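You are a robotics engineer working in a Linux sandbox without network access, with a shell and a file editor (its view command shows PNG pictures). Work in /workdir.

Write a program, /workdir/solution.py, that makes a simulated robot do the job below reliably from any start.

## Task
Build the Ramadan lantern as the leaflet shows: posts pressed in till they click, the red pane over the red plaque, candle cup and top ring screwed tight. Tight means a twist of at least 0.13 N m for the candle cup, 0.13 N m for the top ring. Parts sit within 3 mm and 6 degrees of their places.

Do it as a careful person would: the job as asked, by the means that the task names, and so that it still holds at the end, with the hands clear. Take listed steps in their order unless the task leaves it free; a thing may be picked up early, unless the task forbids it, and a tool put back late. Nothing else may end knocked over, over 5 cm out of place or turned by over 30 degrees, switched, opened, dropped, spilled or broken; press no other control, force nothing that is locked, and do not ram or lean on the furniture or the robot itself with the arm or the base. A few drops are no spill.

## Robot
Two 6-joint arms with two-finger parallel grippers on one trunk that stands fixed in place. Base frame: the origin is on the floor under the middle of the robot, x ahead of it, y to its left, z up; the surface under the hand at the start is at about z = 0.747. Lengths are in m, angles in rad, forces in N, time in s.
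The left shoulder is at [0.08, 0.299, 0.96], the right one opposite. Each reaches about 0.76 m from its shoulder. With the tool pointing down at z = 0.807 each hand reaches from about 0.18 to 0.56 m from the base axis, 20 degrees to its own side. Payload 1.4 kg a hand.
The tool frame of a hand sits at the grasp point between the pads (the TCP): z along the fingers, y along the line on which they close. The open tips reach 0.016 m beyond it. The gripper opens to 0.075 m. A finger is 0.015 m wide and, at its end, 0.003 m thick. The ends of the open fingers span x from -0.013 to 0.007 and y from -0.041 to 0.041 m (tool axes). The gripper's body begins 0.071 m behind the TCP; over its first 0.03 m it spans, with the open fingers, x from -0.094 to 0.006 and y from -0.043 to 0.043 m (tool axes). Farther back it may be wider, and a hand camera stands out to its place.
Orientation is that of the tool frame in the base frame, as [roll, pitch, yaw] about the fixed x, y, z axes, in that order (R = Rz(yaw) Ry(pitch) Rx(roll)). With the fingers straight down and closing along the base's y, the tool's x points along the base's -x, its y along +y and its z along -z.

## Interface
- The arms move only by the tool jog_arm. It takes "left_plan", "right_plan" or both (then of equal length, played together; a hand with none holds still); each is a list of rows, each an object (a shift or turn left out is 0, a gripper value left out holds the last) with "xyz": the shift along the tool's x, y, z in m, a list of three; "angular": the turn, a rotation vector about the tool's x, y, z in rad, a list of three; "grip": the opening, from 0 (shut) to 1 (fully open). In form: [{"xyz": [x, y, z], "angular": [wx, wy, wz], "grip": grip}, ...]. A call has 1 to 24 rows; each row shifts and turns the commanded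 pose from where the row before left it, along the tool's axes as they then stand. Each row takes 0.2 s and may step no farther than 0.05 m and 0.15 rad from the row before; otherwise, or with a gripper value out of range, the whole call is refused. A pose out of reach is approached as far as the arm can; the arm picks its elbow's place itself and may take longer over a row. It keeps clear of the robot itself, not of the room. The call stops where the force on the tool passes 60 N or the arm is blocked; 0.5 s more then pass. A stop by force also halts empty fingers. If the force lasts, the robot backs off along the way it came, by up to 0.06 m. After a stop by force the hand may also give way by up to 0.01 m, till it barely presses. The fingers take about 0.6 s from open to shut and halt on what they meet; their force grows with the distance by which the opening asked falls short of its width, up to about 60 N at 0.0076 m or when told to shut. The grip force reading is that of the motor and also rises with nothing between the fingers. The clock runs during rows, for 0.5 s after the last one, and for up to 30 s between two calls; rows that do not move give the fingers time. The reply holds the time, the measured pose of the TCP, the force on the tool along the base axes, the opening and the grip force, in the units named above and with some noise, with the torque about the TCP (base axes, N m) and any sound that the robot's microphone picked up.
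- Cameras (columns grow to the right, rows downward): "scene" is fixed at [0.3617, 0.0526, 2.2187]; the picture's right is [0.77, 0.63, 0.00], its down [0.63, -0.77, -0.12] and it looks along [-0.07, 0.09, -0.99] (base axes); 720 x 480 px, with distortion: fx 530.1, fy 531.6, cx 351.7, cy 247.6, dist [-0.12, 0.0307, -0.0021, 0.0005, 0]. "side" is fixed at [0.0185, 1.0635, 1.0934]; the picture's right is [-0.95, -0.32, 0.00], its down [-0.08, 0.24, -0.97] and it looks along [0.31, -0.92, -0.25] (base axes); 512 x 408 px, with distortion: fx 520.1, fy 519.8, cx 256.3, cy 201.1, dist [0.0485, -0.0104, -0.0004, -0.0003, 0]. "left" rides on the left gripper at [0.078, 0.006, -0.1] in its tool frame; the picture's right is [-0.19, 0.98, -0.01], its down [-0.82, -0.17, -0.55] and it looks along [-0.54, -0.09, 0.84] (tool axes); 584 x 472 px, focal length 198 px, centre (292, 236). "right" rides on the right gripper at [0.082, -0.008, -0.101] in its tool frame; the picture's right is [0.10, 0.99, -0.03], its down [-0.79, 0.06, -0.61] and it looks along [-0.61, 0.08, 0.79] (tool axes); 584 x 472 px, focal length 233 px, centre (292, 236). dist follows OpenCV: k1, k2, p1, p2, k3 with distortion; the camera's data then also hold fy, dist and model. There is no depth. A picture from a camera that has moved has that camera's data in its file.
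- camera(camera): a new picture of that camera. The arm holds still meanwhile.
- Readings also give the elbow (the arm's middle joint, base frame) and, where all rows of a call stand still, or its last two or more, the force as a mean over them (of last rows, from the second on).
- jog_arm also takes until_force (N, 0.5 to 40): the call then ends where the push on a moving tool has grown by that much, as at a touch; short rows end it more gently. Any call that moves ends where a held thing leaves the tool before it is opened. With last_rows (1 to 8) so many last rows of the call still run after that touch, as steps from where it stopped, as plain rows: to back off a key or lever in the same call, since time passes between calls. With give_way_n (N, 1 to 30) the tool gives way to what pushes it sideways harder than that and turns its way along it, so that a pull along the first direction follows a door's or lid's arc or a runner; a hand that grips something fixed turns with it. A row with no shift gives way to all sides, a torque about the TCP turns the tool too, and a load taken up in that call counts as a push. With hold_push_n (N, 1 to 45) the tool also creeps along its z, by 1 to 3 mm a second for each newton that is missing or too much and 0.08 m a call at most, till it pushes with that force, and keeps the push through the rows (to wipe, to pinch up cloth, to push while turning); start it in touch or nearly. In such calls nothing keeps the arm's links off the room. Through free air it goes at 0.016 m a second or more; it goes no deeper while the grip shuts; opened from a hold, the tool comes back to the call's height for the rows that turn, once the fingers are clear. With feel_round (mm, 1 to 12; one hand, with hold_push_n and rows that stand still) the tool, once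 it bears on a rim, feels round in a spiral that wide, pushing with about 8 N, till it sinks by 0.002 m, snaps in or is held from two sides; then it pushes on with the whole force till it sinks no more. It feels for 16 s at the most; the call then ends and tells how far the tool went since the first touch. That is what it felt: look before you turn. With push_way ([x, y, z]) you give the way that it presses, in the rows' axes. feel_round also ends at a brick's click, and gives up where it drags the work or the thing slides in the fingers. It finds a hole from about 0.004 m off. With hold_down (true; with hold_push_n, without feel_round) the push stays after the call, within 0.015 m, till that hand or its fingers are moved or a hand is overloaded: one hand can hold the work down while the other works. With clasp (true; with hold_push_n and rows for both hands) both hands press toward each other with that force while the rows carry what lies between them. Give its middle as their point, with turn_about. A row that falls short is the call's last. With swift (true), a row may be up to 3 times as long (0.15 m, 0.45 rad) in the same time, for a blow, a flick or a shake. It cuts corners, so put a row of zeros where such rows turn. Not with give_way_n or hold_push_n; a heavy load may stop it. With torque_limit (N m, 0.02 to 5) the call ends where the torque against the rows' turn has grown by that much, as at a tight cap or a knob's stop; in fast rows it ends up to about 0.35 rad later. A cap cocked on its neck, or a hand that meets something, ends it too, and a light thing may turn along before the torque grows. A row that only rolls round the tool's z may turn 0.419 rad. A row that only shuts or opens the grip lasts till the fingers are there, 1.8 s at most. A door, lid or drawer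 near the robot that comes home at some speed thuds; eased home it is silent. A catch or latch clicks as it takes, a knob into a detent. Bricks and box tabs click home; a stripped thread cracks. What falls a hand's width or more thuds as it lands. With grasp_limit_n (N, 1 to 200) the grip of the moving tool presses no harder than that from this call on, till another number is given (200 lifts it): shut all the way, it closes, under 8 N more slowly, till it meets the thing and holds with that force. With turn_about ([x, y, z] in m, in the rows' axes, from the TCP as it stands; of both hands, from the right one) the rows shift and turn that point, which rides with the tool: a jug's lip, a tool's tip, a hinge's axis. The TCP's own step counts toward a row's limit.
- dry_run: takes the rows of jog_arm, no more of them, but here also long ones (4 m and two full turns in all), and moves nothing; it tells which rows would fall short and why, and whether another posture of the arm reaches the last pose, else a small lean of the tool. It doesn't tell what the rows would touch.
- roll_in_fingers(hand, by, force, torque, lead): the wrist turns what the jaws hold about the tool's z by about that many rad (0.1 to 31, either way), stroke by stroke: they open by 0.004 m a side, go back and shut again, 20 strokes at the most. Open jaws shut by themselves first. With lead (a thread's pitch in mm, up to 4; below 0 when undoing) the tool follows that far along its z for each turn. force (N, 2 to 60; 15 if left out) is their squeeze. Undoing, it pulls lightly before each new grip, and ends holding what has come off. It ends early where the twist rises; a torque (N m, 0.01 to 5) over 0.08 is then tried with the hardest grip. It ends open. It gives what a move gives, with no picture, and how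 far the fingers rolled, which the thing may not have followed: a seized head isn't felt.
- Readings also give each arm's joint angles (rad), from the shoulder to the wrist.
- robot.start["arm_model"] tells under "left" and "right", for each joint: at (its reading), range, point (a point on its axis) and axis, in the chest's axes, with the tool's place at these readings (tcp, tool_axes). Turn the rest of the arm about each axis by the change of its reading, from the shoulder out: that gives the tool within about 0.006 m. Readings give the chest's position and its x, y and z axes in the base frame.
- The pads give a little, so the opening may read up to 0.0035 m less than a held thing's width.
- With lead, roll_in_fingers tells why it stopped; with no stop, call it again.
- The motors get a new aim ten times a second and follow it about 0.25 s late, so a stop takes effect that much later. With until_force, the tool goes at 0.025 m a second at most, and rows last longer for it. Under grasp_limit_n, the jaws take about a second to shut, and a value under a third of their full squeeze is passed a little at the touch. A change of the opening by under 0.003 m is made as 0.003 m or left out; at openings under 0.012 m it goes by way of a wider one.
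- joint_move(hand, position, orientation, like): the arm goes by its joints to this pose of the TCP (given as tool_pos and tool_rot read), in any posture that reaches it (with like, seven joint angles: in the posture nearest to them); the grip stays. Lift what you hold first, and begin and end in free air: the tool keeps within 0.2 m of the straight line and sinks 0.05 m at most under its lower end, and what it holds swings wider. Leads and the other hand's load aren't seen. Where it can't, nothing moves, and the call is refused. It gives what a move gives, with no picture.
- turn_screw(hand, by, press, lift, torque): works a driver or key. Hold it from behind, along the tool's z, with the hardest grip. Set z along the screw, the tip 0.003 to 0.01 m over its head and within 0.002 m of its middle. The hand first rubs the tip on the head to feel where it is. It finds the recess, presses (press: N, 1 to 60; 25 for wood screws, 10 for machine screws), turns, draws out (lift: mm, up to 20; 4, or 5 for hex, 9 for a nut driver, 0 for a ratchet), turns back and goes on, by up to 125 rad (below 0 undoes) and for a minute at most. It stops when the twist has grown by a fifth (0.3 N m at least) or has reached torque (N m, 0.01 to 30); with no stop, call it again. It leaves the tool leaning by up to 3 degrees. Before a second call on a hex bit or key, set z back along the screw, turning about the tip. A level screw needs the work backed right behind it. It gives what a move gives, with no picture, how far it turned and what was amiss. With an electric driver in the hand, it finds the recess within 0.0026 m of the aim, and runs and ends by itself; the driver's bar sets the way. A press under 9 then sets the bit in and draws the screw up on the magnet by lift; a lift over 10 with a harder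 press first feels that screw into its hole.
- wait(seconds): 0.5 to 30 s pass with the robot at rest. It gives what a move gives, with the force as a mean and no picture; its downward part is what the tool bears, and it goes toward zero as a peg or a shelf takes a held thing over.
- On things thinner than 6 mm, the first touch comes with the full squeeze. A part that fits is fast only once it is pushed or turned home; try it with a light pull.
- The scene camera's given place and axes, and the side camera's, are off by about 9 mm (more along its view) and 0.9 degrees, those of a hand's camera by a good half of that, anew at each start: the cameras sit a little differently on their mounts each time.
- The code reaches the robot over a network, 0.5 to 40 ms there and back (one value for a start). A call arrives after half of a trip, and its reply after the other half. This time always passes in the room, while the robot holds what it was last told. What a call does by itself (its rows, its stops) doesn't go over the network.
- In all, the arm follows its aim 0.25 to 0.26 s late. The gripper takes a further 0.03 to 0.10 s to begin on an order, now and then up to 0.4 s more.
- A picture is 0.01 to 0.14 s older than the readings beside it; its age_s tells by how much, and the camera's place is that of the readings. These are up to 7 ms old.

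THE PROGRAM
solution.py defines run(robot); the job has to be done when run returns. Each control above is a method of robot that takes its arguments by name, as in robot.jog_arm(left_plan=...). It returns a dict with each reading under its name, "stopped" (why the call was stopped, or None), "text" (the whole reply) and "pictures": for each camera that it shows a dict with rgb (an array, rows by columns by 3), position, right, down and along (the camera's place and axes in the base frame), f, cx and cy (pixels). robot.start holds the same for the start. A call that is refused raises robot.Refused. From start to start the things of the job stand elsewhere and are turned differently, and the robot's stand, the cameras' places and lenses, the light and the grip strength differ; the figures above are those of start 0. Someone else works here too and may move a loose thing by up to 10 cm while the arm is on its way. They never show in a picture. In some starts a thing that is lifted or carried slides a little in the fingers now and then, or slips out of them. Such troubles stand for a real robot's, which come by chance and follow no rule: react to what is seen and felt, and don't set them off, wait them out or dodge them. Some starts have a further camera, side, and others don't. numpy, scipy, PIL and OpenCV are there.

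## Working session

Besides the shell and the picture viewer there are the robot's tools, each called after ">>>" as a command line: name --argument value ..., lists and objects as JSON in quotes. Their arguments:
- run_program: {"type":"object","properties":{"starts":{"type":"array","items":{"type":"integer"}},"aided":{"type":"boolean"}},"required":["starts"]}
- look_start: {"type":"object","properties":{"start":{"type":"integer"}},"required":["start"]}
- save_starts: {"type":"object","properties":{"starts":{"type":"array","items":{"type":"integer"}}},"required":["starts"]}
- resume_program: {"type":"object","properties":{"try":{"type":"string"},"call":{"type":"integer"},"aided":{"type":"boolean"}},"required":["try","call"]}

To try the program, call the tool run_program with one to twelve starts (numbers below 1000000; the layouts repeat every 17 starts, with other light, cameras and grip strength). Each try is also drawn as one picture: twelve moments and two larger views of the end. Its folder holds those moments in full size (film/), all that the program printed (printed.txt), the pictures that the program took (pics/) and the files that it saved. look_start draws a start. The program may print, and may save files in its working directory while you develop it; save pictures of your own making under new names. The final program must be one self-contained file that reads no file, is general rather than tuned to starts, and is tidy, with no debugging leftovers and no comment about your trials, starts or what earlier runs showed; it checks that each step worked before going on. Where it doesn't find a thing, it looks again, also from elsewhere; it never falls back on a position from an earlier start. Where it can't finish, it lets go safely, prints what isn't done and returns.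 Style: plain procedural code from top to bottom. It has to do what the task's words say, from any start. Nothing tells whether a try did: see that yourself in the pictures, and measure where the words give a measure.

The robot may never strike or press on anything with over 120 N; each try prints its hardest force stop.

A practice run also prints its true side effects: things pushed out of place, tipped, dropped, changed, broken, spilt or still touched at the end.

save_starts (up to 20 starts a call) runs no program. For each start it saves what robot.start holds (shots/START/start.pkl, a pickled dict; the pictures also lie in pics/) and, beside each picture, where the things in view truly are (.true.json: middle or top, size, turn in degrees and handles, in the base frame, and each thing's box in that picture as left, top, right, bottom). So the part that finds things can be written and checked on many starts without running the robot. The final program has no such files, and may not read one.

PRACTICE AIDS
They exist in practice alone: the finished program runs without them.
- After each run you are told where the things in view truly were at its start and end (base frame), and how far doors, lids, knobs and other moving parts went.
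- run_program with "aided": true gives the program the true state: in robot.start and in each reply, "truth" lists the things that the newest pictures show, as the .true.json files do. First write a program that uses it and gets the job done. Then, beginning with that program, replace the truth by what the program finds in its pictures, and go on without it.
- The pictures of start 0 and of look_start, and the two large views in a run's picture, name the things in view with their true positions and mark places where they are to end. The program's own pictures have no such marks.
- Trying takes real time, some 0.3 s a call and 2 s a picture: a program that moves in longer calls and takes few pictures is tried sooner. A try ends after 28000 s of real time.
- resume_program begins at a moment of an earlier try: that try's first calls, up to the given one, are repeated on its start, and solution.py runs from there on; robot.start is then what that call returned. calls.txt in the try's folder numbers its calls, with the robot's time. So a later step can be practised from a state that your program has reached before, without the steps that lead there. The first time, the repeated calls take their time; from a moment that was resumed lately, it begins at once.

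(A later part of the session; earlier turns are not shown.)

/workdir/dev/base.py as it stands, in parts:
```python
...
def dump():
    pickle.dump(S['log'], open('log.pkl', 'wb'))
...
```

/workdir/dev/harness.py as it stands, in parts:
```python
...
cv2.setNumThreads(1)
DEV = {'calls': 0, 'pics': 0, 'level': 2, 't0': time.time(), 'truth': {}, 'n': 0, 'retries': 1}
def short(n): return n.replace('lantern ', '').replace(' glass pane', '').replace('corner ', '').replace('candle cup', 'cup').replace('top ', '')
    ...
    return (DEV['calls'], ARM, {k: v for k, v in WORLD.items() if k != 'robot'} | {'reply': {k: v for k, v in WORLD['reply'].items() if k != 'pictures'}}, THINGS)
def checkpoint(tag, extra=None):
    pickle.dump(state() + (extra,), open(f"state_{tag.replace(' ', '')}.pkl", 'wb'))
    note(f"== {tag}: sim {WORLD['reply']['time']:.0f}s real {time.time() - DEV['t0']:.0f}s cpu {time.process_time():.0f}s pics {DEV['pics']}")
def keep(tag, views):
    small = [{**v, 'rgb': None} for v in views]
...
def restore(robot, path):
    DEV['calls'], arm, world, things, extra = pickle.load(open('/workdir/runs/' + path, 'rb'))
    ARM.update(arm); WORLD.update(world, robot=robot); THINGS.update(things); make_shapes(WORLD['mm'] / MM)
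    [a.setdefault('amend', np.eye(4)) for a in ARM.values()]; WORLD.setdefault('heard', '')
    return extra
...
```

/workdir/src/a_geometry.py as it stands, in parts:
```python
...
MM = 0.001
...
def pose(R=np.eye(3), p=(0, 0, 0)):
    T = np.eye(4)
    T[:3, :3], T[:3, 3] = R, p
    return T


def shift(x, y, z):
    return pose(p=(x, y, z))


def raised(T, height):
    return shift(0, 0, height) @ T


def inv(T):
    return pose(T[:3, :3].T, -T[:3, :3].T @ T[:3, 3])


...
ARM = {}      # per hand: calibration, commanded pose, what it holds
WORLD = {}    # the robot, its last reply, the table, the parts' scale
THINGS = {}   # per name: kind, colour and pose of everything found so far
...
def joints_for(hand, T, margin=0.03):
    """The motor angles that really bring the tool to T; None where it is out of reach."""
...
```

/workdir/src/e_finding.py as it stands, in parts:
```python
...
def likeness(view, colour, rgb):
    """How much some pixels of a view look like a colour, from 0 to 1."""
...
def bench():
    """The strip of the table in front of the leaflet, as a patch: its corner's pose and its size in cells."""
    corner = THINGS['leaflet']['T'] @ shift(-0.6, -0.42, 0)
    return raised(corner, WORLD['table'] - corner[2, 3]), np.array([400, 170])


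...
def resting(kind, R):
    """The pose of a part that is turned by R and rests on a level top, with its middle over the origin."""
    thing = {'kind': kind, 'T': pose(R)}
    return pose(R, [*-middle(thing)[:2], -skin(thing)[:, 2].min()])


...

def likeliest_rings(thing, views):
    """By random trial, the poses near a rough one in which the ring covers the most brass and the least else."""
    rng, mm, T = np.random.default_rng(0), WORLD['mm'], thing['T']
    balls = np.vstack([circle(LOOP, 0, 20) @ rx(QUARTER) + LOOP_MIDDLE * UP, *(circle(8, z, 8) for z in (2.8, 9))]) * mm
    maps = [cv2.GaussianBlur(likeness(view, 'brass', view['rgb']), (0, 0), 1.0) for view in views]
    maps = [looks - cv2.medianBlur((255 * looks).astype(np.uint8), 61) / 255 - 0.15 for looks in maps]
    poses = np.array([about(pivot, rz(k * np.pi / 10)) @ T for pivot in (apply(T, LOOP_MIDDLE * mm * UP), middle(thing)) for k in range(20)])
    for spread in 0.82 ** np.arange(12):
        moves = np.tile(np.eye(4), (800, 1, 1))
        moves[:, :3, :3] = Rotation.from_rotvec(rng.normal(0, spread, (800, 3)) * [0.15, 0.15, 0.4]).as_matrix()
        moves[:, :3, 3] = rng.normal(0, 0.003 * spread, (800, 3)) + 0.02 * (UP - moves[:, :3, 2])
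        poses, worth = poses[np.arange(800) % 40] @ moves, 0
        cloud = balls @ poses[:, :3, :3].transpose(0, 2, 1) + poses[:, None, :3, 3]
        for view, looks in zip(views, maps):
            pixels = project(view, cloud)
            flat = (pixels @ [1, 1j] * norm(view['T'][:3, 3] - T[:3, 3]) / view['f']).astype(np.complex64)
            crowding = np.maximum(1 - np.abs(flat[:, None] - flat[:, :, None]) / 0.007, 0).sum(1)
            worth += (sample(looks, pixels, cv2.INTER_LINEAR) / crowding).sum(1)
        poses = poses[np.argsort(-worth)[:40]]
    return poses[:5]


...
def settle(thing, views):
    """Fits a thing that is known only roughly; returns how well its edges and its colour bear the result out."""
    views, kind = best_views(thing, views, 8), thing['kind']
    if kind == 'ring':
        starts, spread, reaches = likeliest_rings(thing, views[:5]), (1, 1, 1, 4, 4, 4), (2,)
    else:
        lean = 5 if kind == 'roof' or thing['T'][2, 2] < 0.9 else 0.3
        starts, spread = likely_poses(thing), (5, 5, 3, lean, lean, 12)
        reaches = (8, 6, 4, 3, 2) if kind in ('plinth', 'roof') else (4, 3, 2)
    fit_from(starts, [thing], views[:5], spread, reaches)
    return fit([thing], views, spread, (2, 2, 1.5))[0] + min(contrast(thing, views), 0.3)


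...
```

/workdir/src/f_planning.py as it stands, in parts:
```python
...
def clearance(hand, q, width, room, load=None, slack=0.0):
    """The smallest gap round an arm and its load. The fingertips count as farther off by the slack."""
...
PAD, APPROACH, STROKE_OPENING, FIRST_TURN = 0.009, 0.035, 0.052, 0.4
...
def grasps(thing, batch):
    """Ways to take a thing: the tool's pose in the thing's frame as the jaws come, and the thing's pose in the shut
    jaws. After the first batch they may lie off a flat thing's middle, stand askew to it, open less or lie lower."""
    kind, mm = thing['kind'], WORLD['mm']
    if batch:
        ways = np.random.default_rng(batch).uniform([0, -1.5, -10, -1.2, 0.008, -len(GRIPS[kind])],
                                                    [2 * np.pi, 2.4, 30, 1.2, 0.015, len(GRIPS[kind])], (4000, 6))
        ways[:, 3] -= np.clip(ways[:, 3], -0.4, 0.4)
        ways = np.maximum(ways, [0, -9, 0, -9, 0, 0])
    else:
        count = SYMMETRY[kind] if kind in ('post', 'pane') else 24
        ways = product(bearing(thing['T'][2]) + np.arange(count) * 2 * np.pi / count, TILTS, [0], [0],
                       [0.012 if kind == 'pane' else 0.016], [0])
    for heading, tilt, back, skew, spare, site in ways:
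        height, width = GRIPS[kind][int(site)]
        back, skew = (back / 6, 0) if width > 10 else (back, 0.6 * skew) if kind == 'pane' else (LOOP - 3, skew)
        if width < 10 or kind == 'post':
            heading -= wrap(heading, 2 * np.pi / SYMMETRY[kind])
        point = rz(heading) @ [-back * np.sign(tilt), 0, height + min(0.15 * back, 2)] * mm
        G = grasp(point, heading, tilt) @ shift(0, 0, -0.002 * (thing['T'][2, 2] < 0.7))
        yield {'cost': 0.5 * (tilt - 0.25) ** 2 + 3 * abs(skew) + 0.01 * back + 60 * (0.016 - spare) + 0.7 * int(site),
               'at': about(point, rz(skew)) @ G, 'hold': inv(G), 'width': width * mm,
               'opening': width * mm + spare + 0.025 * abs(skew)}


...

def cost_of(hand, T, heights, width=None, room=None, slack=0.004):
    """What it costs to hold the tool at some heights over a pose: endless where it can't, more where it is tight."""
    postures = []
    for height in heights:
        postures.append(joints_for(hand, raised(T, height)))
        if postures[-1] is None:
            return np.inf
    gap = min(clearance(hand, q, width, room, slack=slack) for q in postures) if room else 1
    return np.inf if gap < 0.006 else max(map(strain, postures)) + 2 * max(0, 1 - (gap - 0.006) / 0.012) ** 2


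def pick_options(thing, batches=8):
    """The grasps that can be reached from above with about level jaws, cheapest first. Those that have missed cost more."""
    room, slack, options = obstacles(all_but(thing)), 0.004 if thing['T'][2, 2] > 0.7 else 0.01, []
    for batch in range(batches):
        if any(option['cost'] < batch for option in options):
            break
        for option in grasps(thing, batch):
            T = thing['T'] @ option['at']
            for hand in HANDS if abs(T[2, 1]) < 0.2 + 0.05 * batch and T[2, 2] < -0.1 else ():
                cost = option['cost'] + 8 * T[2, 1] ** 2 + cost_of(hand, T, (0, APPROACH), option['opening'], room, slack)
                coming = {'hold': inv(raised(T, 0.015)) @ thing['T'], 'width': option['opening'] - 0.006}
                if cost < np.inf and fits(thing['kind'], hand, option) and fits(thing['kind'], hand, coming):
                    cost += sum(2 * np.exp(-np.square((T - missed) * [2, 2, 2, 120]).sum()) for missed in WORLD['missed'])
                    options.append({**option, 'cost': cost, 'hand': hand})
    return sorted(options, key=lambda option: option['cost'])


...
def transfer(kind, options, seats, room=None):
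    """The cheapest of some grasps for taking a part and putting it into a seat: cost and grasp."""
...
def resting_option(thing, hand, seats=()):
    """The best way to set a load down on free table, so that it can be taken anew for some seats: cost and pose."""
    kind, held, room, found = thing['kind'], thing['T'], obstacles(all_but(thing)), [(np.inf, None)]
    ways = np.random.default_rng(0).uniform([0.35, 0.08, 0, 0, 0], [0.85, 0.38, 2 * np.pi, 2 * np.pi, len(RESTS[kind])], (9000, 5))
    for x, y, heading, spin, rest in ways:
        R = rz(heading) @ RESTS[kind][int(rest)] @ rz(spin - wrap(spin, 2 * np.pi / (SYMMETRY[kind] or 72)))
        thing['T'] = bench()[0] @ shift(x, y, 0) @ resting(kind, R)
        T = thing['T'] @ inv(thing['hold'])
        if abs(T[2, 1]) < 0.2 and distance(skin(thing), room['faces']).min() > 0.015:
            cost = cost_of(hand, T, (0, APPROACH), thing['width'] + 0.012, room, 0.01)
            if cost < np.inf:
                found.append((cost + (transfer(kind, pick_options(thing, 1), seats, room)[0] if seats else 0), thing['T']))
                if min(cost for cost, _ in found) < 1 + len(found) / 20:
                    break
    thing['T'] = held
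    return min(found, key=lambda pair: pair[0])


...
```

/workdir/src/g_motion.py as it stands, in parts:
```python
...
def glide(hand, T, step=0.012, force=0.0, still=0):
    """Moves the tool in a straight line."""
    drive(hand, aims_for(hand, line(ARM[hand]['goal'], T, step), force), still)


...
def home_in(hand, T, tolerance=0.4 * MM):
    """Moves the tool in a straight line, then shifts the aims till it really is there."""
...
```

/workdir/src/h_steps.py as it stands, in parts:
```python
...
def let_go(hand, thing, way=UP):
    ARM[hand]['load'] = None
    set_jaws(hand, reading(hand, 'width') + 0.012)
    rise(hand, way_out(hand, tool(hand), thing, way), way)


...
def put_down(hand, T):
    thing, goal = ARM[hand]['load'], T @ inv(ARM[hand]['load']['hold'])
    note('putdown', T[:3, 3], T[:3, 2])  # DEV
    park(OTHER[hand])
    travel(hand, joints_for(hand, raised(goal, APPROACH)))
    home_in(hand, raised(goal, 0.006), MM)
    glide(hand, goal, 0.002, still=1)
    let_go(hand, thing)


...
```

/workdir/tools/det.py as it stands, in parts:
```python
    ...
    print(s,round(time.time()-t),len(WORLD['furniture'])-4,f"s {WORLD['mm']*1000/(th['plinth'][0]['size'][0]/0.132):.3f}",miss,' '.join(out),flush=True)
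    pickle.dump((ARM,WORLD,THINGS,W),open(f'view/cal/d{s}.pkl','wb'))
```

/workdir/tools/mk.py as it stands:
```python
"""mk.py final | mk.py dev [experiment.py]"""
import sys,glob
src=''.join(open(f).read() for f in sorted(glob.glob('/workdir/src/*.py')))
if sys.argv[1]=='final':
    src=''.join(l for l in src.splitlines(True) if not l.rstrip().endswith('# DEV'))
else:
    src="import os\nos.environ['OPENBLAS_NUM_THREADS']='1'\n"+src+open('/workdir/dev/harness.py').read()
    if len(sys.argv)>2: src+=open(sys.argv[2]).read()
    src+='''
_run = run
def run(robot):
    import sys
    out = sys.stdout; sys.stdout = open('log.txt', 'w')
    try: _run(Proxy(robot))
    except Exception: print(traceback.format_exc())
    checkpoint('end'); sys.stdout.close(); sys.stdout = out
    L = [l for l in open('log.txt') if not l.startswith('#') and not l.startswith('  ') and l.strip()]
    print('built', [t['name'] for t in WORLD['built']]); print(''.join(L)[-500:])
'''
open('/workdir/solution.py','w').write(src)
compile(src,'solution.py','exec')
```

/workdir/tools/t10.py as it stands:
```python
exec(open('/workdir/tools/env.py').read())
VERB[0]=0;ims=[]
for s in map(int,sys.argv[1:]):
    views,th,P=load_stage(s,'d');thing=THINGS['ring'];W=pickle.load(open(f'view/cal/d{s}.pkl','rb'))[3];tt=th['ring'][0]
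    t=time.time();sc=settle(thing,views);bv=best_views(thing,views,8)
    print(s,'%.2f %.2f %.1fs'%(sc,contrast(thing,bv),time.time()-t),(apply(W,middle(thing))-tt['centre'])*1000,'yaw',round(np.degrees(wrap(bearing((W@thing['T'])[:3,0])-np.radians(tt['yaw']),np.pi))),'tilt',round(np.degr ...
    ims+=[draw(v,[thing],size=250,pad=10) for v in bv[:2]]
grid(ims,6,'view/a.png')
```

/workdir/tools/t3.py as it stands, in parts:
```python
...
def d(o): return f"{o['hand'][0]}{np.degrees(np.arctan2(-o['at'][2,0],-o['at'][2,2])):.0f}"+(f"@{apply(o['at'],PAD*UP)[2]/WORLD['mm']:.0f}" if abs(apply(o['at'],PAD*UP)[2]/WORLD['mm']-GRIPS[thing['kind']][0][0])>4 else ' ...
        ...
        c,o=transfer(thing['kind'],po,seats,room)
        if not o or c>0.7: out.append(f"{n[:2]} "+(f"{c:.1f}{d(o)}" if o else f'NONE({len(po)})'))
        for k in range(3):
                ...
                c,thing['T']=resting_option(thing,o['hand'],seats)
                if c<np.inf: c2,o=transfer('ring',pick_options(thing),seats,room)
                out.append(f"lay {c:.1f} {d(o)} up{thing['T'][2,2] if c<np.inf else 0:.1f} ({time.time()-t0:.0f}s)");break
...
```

View /workdir/view/a.png

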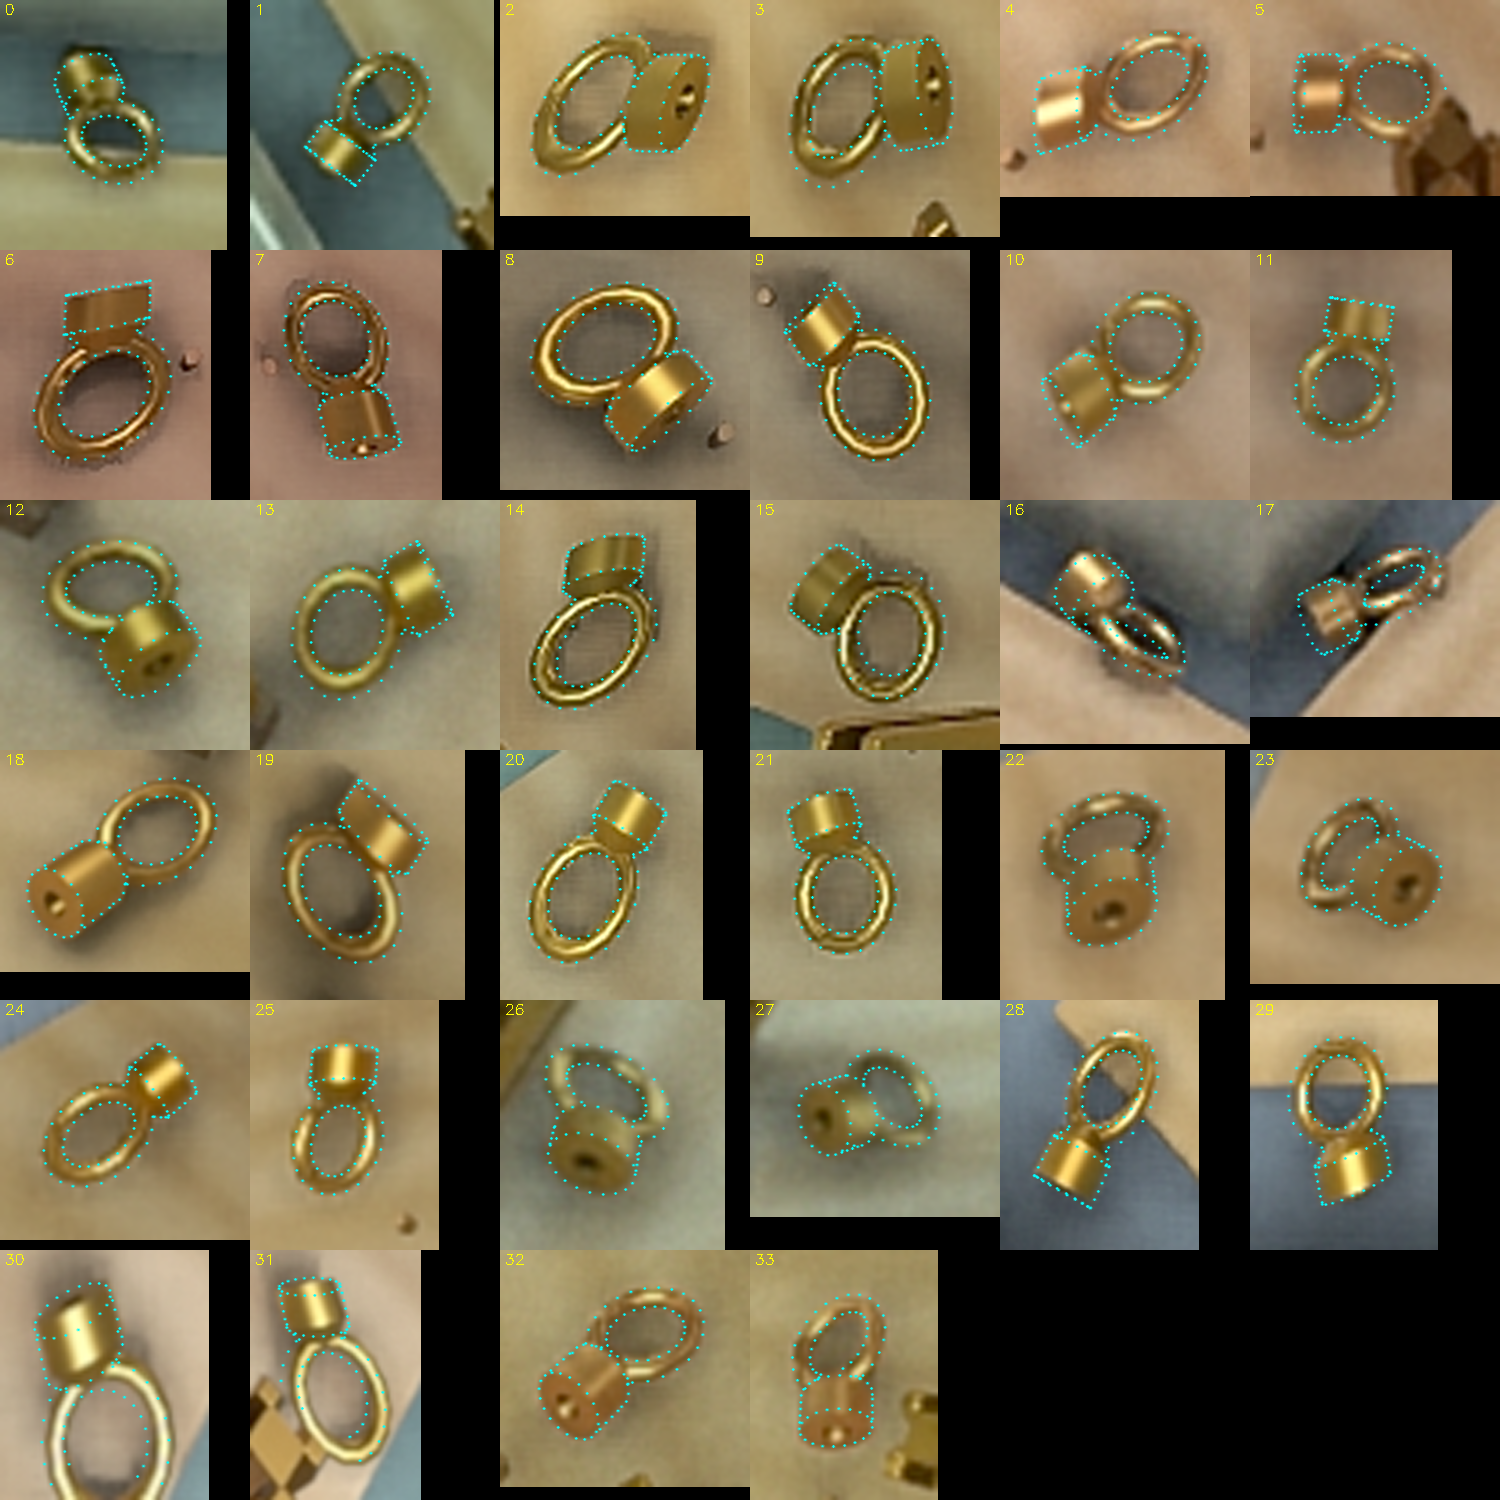

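```bash
cd /workdir; python3 - <<'EOF'
import sys
sys.path.insert(0,'/workdir/tools'); from sub import *
sub('e_',"""    maps = [cv2.GaussianBlur(likeness(view, 'brass', view['rgb']), (0, 0), 1.0) for view in views]
    maps = [looks - cv2.medianBlur((255 * looks).astype(np.uint8), 61) / 255 - 0.15 for looks in maps]
""","""    maps = [gleam(view) - 0.15 for view in views]
""","def likeliest_rings(",'''def gleam(view):
    """How much brassier or brighter each pixel is than its surroundings."""
    looks = np.dstack([255 * likeness(view, 'brass', view['rgb']), view['rgb']]).astype(np.uint8)
    more = looks.astype(np.float32) - cv2.medianBlur(looks, 61)
    shine = cv2.morphologyEx(np.maximum(more[..., 1], 0), cv2.MORPH_TOPHAT, np.ones((7, 7), np.uint8))
    return cv2.GaussianBlur(np.clip(np.maximum(more[..., 0] / 255, shine / 80), 0, 0.6), (0, 0), 1.0)


def likeliest_rings(''',"(1, 1, 1, 4, 4, 4), (2,)","(1.5, 1.5, 1.5, 6, 6, 6), (2.5, 2)","return poses[:5]","return poses[::6]")
EOF
python3 tools/t10.py 0 1 2 3 4 5 6 7 8 9 10 11 12 13 14 15 16
```

```text
0 1.03 0.46 1.1s [ 0.96 -0.42  1.12] yaw 2 tilt 82 82 spin 7
1 1.14 0.63 1.1s [-1.91 -0.71  3.07] yaw 0 tilt 105 104 spin 1
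2 0.98 0.35 1.1s [ 0.79  1.   -0.34] yaw 0 tilt 106 104 spin 6
3 1.09 0.58 1.1s [-0.33 -0.32  0.32] yaw 0 tilt 105 104 spin 2
4 1.12 0.66 1.0s [ 1.28  0.34 -0.29] yaw 0 tilt 105 104 spin -1
5 1.04 0.46 1.2s [ 0.4  -0.61  1.23] yaw 1 tilt 105 104 spin 2
6 0.90 0.64 1.1s [ 1.37 -0.4  -1.78] yaw 1 tilt 106 104 spin -1
7 1.12 0.55 1.3s [ 0.71  0.74 -0.01] yaw 1 tilt 105 104 spin 0
8 0.83 0.22 1.2s [-0.51 -0.62 -0.16] yaw -3 tilt 83 84 spin 23
9 1.06 0.64 1.3s [ 0.5  -1.4  -0.42] yaw 0 tilt 105 104 spin 0
10 1.10 0.62 1.3s [ 0.43 -1.38  0.19] yaw 0 tilt 103 104 spin -1
11 1.04 0.38 1.3s [-1.57 -0.93  0.5 ] yaw 0 tilt 105 104 spin 1
12 1.01 0.63 1.2s [-1.17 -2.69  1.35] yaw 2 tilt 104 104 spin -5
13 0.99 0.60 1.2s [-0.61 -1.23  1.23] yaw 1 tilt 104 104 spin -2
14 0.94 0.45 1.1s [0.03 1.46 1.85] yaw 0 tilt 82 82 spin 2
15 0.94 0.30 1.1s [ 0.73 -1.51  1.39] yaw 0 tilt 106 104 spin 1
16 1.06 0.51 1.1s [0.3  0.15 0.72] yaw 1 tilt 105 104 spin -1
```

```bash
cd /workdir; python3 - <<'EOF'
import sys
sys.path.insert(0,'/workdir/tools'); from sub import *
sub('f_',"""        back, skew = (back / 6, 0) if width > 10""","""        shallow = (back / 6 * (width > 10) + 2 * (thing['T'][2, 2] < 0.7)) * MM
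        back, skew = (0, 0) if width > 10""","shift(0, 0, -0.002 * (thing['T'][2, 2] < 0.7))","shift(0, 0, -min(shallow, 0.005))",
"0.01 * back + 60 * (0.016 - spare) + 0.7 * int(site),","0.01 * back + 60 * (0.016 - spare + shallow) + 0.7 * int(site),",
"thing['T'] = bench()[0] @ shift(x, y, 0) @ resting(kind, R)\n        T = thing['T'] @ inv(thing['hold'])","thing['T'] = bench()[0] @ shift(x, y, 0) @ resting(kind, R)\n        T = raised(thing['T'] @ inv(thing['hold']), 0.003 * (R[2, 2] < 0.7))",
"""                found.append((cost + (transfer(kind, pick_options(thing, 1), seats, room)[0] if seats else 0), thing['T']))
                if min(cost for cost, _ in found) < 1 + len(found) / 20:""","""                found.append((cost / 4 + (transfer(kind, pick_options(thing, 1), seats, room)[0] if seats else 0), T))
                if min(cost for cost, _ in found) < 1.5 + len(found) / 30:""","seats: cost and pose.\"\"\"\n    kind, held","seats: cost and tool pose.\"\"\"\n    kind, held")
sub('h_',"""    thing, goal = ARM[hand]['load'], T @ inv(ARM[hand]['load']['hold'])
""","","""raised(goal, APPROACH)))
    home_in(hand, raised(goal, 0.006), MM)
    glide(hand, goal, 0.002, still=1)
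    let_go(hand, thing)""","""raised(T, APPROACH)))
    home_in(hand, raised(T, 0.006), MM)
    glide(hand, T, 0.002, still=1)
    let_go(hand, ARM[hand]['load'])""")
s=open('tools/t10.py').read().replace("    ims+=","    pickle.dump((ARM,WORLD,THINGS,W),open(f'view/cal/d{s}.pkl','wb'))\n    ims+=");open('tools/t10.py','w').write(s)
EOF
python3 tools/t10.py 0 1 2 3 4 5 6 7 8 9 10 11 12 13 14 15 16 >/dev/null; (python3 tools/t3.py 4 1 7 0 > /tmp/d1.txt 2>&1 & python3 tools/t3.py 8 11 5 > /tmp/d2.txt 2>&1; wait); cat /tmp/d1.txt /tmp/d2.txt
```

```text
4 31 cupstroke 3.6 [12s move 104 r [348, 784]] ca NONE(0) ye 1.6l45 gr 3.8l75 ->r65(2s) ->l35(1s) bl 3.7l67 ->r65(2s) ->l35(1s) re 1.7l45 ri 2.6l-60 stroke 3.2
Traceback (most recent call last):
  File "/workdir/tools/t3.py", line 20, in <module>
    out.append(f"lay {c:.1f} {d(o)} up{thing['T'][2,2] if c<np.inf else 0:.1f} ({time.time()-t0:.0f}s)");break
                              ~^^^
  File "/workdir/tools/t3.py", line 3, in d
    def d(o): return f"{o['hand'][0]}{np.degrees(np.arctan2(-o['at'][2,0],-o['at'][2,2])):.0f}"+(f"@{apply(o['at'],PAD*UP)[2]/WORLD['mm']:.0f}" if abs(apply(o['at'],PAD*UP)[2]/WORLD['mm']-GRIPS[thing['kind']][0][0])>4 else '')+(f"s{np.degrees(norm(rotvec((o['at']@o['hold'])[:3,:3]))):.0f}" if norm(rotvec((o['at']@o['hold'])[:3,:3]))>0.01 else '')
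                        ~^^^^^^^^
TypeError: 'NoneType' object is not subscriptable
8 18 cupstroke 3.6 [9s move 63 r [331, 780]] gr 2.2l52 re 0.8l35 ri NONE(0) stroke 3.2
11 31 cupstroke 3.6 [11s move 147 r [344, 407]] ye 0.7r25 ri 4.3l104 lay 2.1 r137 up-1.0 (15s) stroke 3.2
5 40 cupstroke 3.6 [27s move 177 r [350, 410]] gr 1.6r19 ri 3.6l-60 stroke 3.6
```

```bash
cd /workdir; python3 - <<'EOF'
import sys
sys.path.insert(0,'/workdir/tools'); from sub import *
sub('f_',"room=None, slack=0.004):","room=None, slack=0.004, least=0.006):",
"    return np.inf if gap < 0.006 else max(map(strain, postures)) + 2 * max(0, 1 - (gap - 0.006) / 0.012) ** 2",
"    return np.inf if gap < least else max(map(strain, postures)) + np.interp(gap / MM, [0, 6, 9, 12, 18], [12, 2, 1.1, 0.5, 0])",
"""                cost = option['cost'] + 8 * T[2, 1] ** 2 + cost_of(hand, T, (0, APPROACH), option['opening'], room, slack)
""","""                cost = cost_of(hand, T, (0, APPROACH), option['opening'], room, slack, 0.002)
                cost += option['cost'] + 8 * T[2, 1] ** 2
""")
s=open('tools/t3.py').read()
s=s.replace("if c<np.inf: c2,o=","if c<np.inf: thing['T']=thing['T']@thing['hold'];c2,o=")
s=s.replace("""f"{c:.1f}{d(o)}" if o""","""f"{c:.1f}{d(o)}"+(f" gap{1000*clearance(o['hand'],joints_for(o['hand'],thing['T']@o['at']),o['opening'],room):.1f} y{(thing['T']@o['at'])[2,1]:.2f}" if c>3 else '') if o""")
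open('tools/t3.py','w').write(s)
EOF
(python3 tools/t3.py 4 1 7 0 > /tmp/d1.txt 2>&1 & python3 tools/t3.py 8 11 9 > /tmp/d2.txt 2>&1; wait); cat /tmp/d1.txt /tmp/d2.txt
```

```text
4 21 cupstroke 3.6 [8s move 104 r [348, 784]] ca 3.7l63 gap2.0 y-0.00 ye 1.7l45 gr 3.8l75 gap18.1 y0.00 ->r65(1s) ->l35(1s) bl 3.7l67 gap19.0 y0.00 ->r65(1s) ->l35(1s) re 1.8l45 ri 2.7l-60 stroke 3.2
1 21 cupstroke 3.6 [7s move 161 r [336, 460]] gr 0.7r35 bl 1.6r35 ri 4.3l104 gap14.6 y-0.00 lay 2.8 l75 up-0.2 (9s) stroke 3.2
7 17 cupstroke 3.6 [10s move 178 r [373, 460]] re 0.8r35 ri 5.2l-90 gap3.7 y0.00 lay 1.9 l82 up-0.2 (2s) stroke 2.8
0 15 cupstroke 3.6 [8s move 40 r [320, 484]] ye 1.0r25 bl 0.9r35 ri 2.4l69 stroke 3.6
8 17 cupstroke 3.6 [8s move 63 r [331, 780]] bl 0.8l35 gr 2.2l52 re 1.0l35 ri 10.4l73 gap-4.6 y0.40 stroke 3.2
11 20 cupstroke 3.6 [10s move 147 r [344, 407]] ye 0.8r25 ri 4.3l104 gap10.9 y-0.00 lay 2.2 r75 up-0.2 (4s) stroke 3.2
9 14 cupstroke 3.6 [8s move 77 r [338, 768]] ye 3.4l51s8 gap7.2 y-0.00 gr 1.2l45 bl 4.2l59s21 gap17.8 y-0.00 re 0.9l35 ri 1.9l75 stroke 3.0
```

```bash
cd /workdir; python3 - <<'EOF'
s=open('dev/harness.py').read()
s=s.replace("WORLD.setdefault('heard', '')","WORLD.setdefault('missed', []); WORLD.setdefault('troubles', 0)")
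s=s.replace("""def checkpoint(tag, extra=None):
""","""def checkpoint(tag, extra=None):
    DEV['n'] = DEV['n'] + 1 if tag.startswith('trouble') else DEV['n'] if tag.startswith('over') else 0
    if DEV['n'] > DEV['retries']: raise KeyError('too many troubles')
""").replace("'retries': 1","'retries': 3")
open('dev/harness.py','w').write(s)
EOF
python3 tools/mk.py dev; python3 -m pyflakes solution.py 2>&1 | head
```

```text
python3.13: No module named pyflakes
```

>>> run_program --starts '[21,25]' --aided true

```text
start 21: the program ran to its end; ended at 1799 s after 1276 calls; force stops 0; side effects: none; picture: runs/030_start21/film.png
truly, at the start (base frame, m): lantern plinth middle [0.486, 0.422, 0.765], turned -51.0 degrees; lantern candle middle [0.746, 0.223, 0.792], turned -54.0 degrees; red glass pane middle [0.634, 0.019, 0.814], turned -40.0 degrees; blue glass pane middle [0.716, 0.149, 0.814], turned -41.0 degrees; yellow glass pane middle [0.664, 0.074, 0.814], turned 142.0 degrees; green glass pane middle [0.755, 0.182, 0.814], turned 144.0 degrees; lantern roof middle [0.551, 0.177, 0.804], turned 93.0 degrees; candle cup middle [0.27, 0.506, 0.778], turned -80.0 degrees; corner post middle [0.078, 0.598, 0.821], turned -59.0 degrees; corner post middle [0.112, 0.541, 0.821], turned -59.0 degrees; corner post middle [0.143, 0.61, 0.82], turned 34.0 degrees; corner post middle [0.169, 0.576, 0.821], turned -59.0 degrees; top ring middle [0.201, 0.617, 0.77], turned -74.0 degrees; small yellow t-shirt middle [0.0, 0.774, 0.787], its own corners (two of the hem, then the upper outer ends) [[0.092, 0.8, 0.756], [-0.006, 0.653, 0.76], [-0.04, 0.72, 0.756], [0.012, 0.792, 0.756]], the middle of its top edge [-0.055, 0.736, 0.757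], 18% lying open; washing tub middle [0.013, 0.774, 0.79], turned 50.0 degrees; post board middle [0.216, 0.571, 0.762], turned -59.0 degrees
truly, at the end (base frame, m): lantern plinth middle [0.386, 0.411, 0.765], turned -121.0 degrees; lantern candle middle [0.387, 0.41, 0.815], turned -29.0 degrees; red glass pane middle [0.353, 0.431, 0.822], turned 59.0 degrees; blue glass pane middle [0.367, 0.376, 0.822], turned -32.0 degrees; yellow glass pane middle [0.421, 0.39, 0.822], turned -122.0 degrees; green glass pane middle [0.408, 0.444, 0.822], turned 148.0 degrees; lantern roof middle [0.387, 0.411, 0.908], turned 148.0 degrees; candle cup middle [0.387, 0.41, 0.786], turned 80.0 degrees; corner post middle [0.4, 0.356, 0.818], turned -121.0 degrees; corner post middle [0.374, 0.465, 0.818], turned -121.0 degrees; corner post middle [0.332, 0.397, 0.818], turned 60.0 degrees; corner post middle [0.441, 0.423, 0.818], turned -121.0 degrees; top ring middle [0.387, 0.411, 0.963], turned 48.0 degrees; post board middle [0.216, 0.571, 0.762], turned -59.0 degrees; lantern leaflet middle [0.593, 0.598, 0.884], turned -39.0 degrees
built ['plinth', 'cup', 'candle', 'post 1', 'post 3', 'post 2', 'post 4', 'yellow', 'green', 'blue', 'red', 'roof', 'ring']
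Trouble: the yellow has slid in the jaws.
Trouble: the green is no longer there.
Trouble: the green has slid in the jaws.
Trouble: the red has slid in the jaws.
The lantern is built.

start 25: the program ran to its end; ended at 1318 s after 917 calls; force stops 0; side effects: fn ring is still touched; picture: runs/030_start25/film.png
truly, at the start (base frame, m): lantern plinth middle [0.355, 0.358, 0.774], turned -66.0 degrees; lantern candle middle [0.622, 0.246, 0.803], turned 60.0 degrees; red glass pane middle [0.583, 0.042, 0.826], turned -54.0 degrees; green glass pane middle [0.638, 0.086, 0.826], turned 120.0 degrees; blue glass pane middle [0.548, 0.029, 0.826], turned 124.0 degrees; yellow glass pane middle [0.51, 0.018, 0.826], turned -40.0 degrees; lantern roof middle [0.466, 0.154, 0.816], turned 10.0 degrees; candle cup middle [0.206, 0.512, 0.787], turned -168.0 degrees; corner post middle [0.002, 0.623, 0.834], turned 131.0 degrees; corner post middle [0.078, 0.57, 0.833], turned 136.0 degrees; corner post middle [0.073, 0.656, 0.833], turned 121.0 degrees; corner post middle [0.104, 0.616, 0.834], turned -49.0 degrees; top ring middle [0.124, 0.785, 0.767], turned 133.0 degrees; lantern leaflet middle [0.557, 0.571, 0.891], turned -47.0 degrees; post board middle [0.156, 0.62, 0.771], turned -49.0 degrees
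truly, at the end (base frame, m): lantern plinth middle [0.351, 0.46, 0.774], turned -101.0 degrees; lantern candle middle [0.351, 0.46, 0.828], turned 141.0 degrees; red glass pane middle [0.309, 0.469, 0.836], turned 79.0 degrees; green glass pane middle [0.342, 0.418, 0.836], turned 168.0 degrees; blue glass pane middle [0.394, 0.451, 0.836], turned -101.0 degrees; yellow glass pane middle [0.36, 0.503, 0.836], turned -12.0 degrees; lantern roof middle [0.352, 0.46, 0.93], turned -12.0 degrees; candle cup middle [0.352, 0.46, 0.797], turned 149.0 degrees; corner post middle [0.403, 0.494, 0.831], turned 79.0 degrees; corner post middle [0.385, 0.409, 0.831], turned 80.0 degrees; corner post middle [0.3, 0.426, 0.831], turned 82.0 degrees; corner post middle [0.318, 0.511, 0.831], turned -99.0 degrees; top ring middle [0.121, 0.79, 1.012], turned 131.0 degrees; small yellow t-shirt middle [-0.043, 0.836, 0.795], its own corners (two of the hem, then the upper outer ends) [[0.052, 0.853, 0.764], [-0.06, 0.716, 0.767], [-0.087, 0.785, 0.763], [-0.029, 0.853, 0.763]], the middle of its top edge [-0.101, 0.803, 0.764], 19% lying open; washing tub middle [-0.03, 0.834, 0.799], turned 45.0 degrees; post board middle [0.158, 0.617, 0.771], turned -50.0 degrees
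built ['plinth', 'cup', 'candle', 'post 1', 'post 4', 'post 3', 'post 2', 'blue', 'yellow', 'green', 'red', 'roof']
Trouble: the red is no longer there.
Trouble: the ring isn't in the jaws.
Trouble: the ring can't be put in with this grip.
Trouble: the ring can't be put in with this grip.
Trouble: the ring can't be put in with this grip.
Traceback (most recent call last):
RuntimeError: the ring can't be put in with this grip
During handling of the above exception, another exception occurred:
Traceback (most recent call last):
KeyError: 'too many troubles'
```

```bash
cd /workdir; mkdir -p view/src_030; cp src/*.py view/src_030/; python3 tools/lg.py 030
```

```text
===== 030_start21
#88 survey: 135s  
#299 cup: 429s  cl1.04 l15/0.14 pg0.78+0.84 w029 seat0.65 z3.88 strokes left 3.6 0.25 9 strokes 0.25 0.4 lan 0.51/44 held 0.67/0 taps 1 F3
#349 candle: 487s  cl0.85 l64/3.81 pg0.62+0.14 w019 seat0.71 z1.21 lan 0.72/4 held 0.53/10 taps 1 F2
#403 post 1: 556s  cl1.09 l15/0.18 pg0.78+0.76 w015 seat0.87 z0.56 lan 0.73/3 held 0.81/0 taps 1 F6
#455 post 3: 624s  cl0.91 l15/0.18 pg0.66+0.45 w014 seat0.82 z0.39 lan 0.75/2 held 0.80/0 taps 1 F6
#507 post 2: 687s  cl1.08 l25/0.21 pg0.79+0.65 w014 seat0.89 z0.45 lan 0.74/2 held 0.84/0 taps 1 F2
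#554 post 4: 756s  cl1.14 l15/0.22 pg0.74+0.65 w015 seat0.83 z0.05 lan 0.76/0 held 0.80/0 taps 1 F6
#637 yellow: 867s  cl1.06 l45/1.45 pg0.45+0.36 w002 !!Trouble: the yellow has slid in the jaws. seat0.78 z-0.53 lan 0.75/5 held 0.63/4 taps 2 F10
#767 green: 1119s  cl0.96 l75/3.96 pg0.81+0.38 w002 pg0.43+-0.2 !!Trouble: the green is no longer there. pg0.64+0.45 w002 !!Trouble: the green has slid in the jaws. pg0.71+0.50 w002 seat0.85 z0.38 lan 0.74/2 held 0.67/18 taps 1 F4
#876 blue: 1283s  cl1.05 l67/3.77 pg0.78+0.48 w002 pg0.45+0.00 w002 pg0.38+0.39 w002 seat0.83 z0.19 lan 0.68/7 held 0.72/0 taps 1 F1
#945 red: 1382s  cl1.04 l45/1.7 pg0.42+0.05 w002 !!Trouble: the red has slid in the jaws. seat0.58 z1.14 lan 0.70/6 held 0.66/1 taps 1 F7
#1001 roof: 1454s  cl1.02 l25/0.18 pg0.68+0.68 w038 seat0.72 z0.34 lan 0.73/3 held 0.70/0 taps 1 F1
#1273 ring: 1789s  cl1.02 l60/2.55 pg0.53+0.49 w02 seat0.63 z-0.84 strokes left 3.2 0.25 9 strokes 0.05 0.07 0.04 0.09 0.3 0.43 lan 0.64/44 held 0.65/0 taps 4 F4
#1276 end: 1799s 2683s 229s !!The lantern is built.
===== 030_start25
#88 survey: 136s  
#309 cup: 445s  cl1.04 l15/0.17 pg0.77+0.43 w032 seat0.73 z5.57 strokes left 3.6 0.25 10 strokes 0.43 0.51 lan 0.69/6 held 0.65/0 taps 1 F4
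#352 candle: 499s  cl0.86 l35/0.22 pg0.52+0.12 w022 seat0.76 z0.74 lan 0.64/10 held 0.69/0 taps 1 F4
#401 post 1: 565s  cl1.07 l15/0.18 pg0.70+0.35 w016 seat0.80 z0.92 lan 0.71/4 held 0.72/0 taps 1 F4
#451 post 4: 630s  cl1.05 l25/0.21 pg0.73+0.69 w016 seat0.88 z0.18 lan 0.66/9 held 0.83/0 taps 1 F6
#501 post 3: 702s  cl1.07 l15/0.19 pg0.62+0.34 w016 seat0.80 z0.25 lan 0.70/6 held 0.76/0 taps 1 F2
#547 post 2: 771s  cl1.07 l15/0.23 pg0.70+0.66 w016 seat0.77 z-1.68 lan 0.72/4 held 0.71/0 taps 1 F7
#605 blue: 857s  cl1.08 l35/0.82 pg0.73+0.25 w003 seat0.62 z1.08 lan 0.71/5 held 0.77/0 taps 1 F4
#662 yellow: 940s  cl1.03 l25/0.49 pg0.65+0.16 w003 seat0.81 z-0.11 lan 0.71/5 held 0.55/8 taps 1 F2
#749 green: 1050s  cl1.08 l52/2.22 pg0.68+0.34 w003 seat0.68 z0.14 lan 0.63/44 held 0.61/4 taps 3 F2
#818 red: 1162s  cl1.06 l35/1.03 pg0.44+-0.0 !!Trouble: the red is no longer there. cl1.04 l38/1.09 pg0.73+0.22 w002 seat0.62 z-0.16 lan 0.67/8 held 0.70/0 taps 1 F2
#874 roof: 1238s  cl0.94 l15/0.17 pg0.69+0.35 w042 seat0.53 z0.82 lan 0.62/44 held 0.63/3 taps 1 F3
#917 end: 1318s 1875s 178s cl0.91 l80/6.18 pg0.57+0.29 w016 !!Trouble: the ring isn't in the jaws. cl0.97 l101/9.5 pg0.59+0.26 w02 !!Trouble: the ring can't be put in with this grip. !!Trouble: the ring can't be put in with this grip. !!Trouble: the ring can't be put in with this grip. !!RuntimeError: the ring can't be put in with this grip !!During handling of the above exception, another exception occurred: !!KeyError: 'too many troubles'
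```

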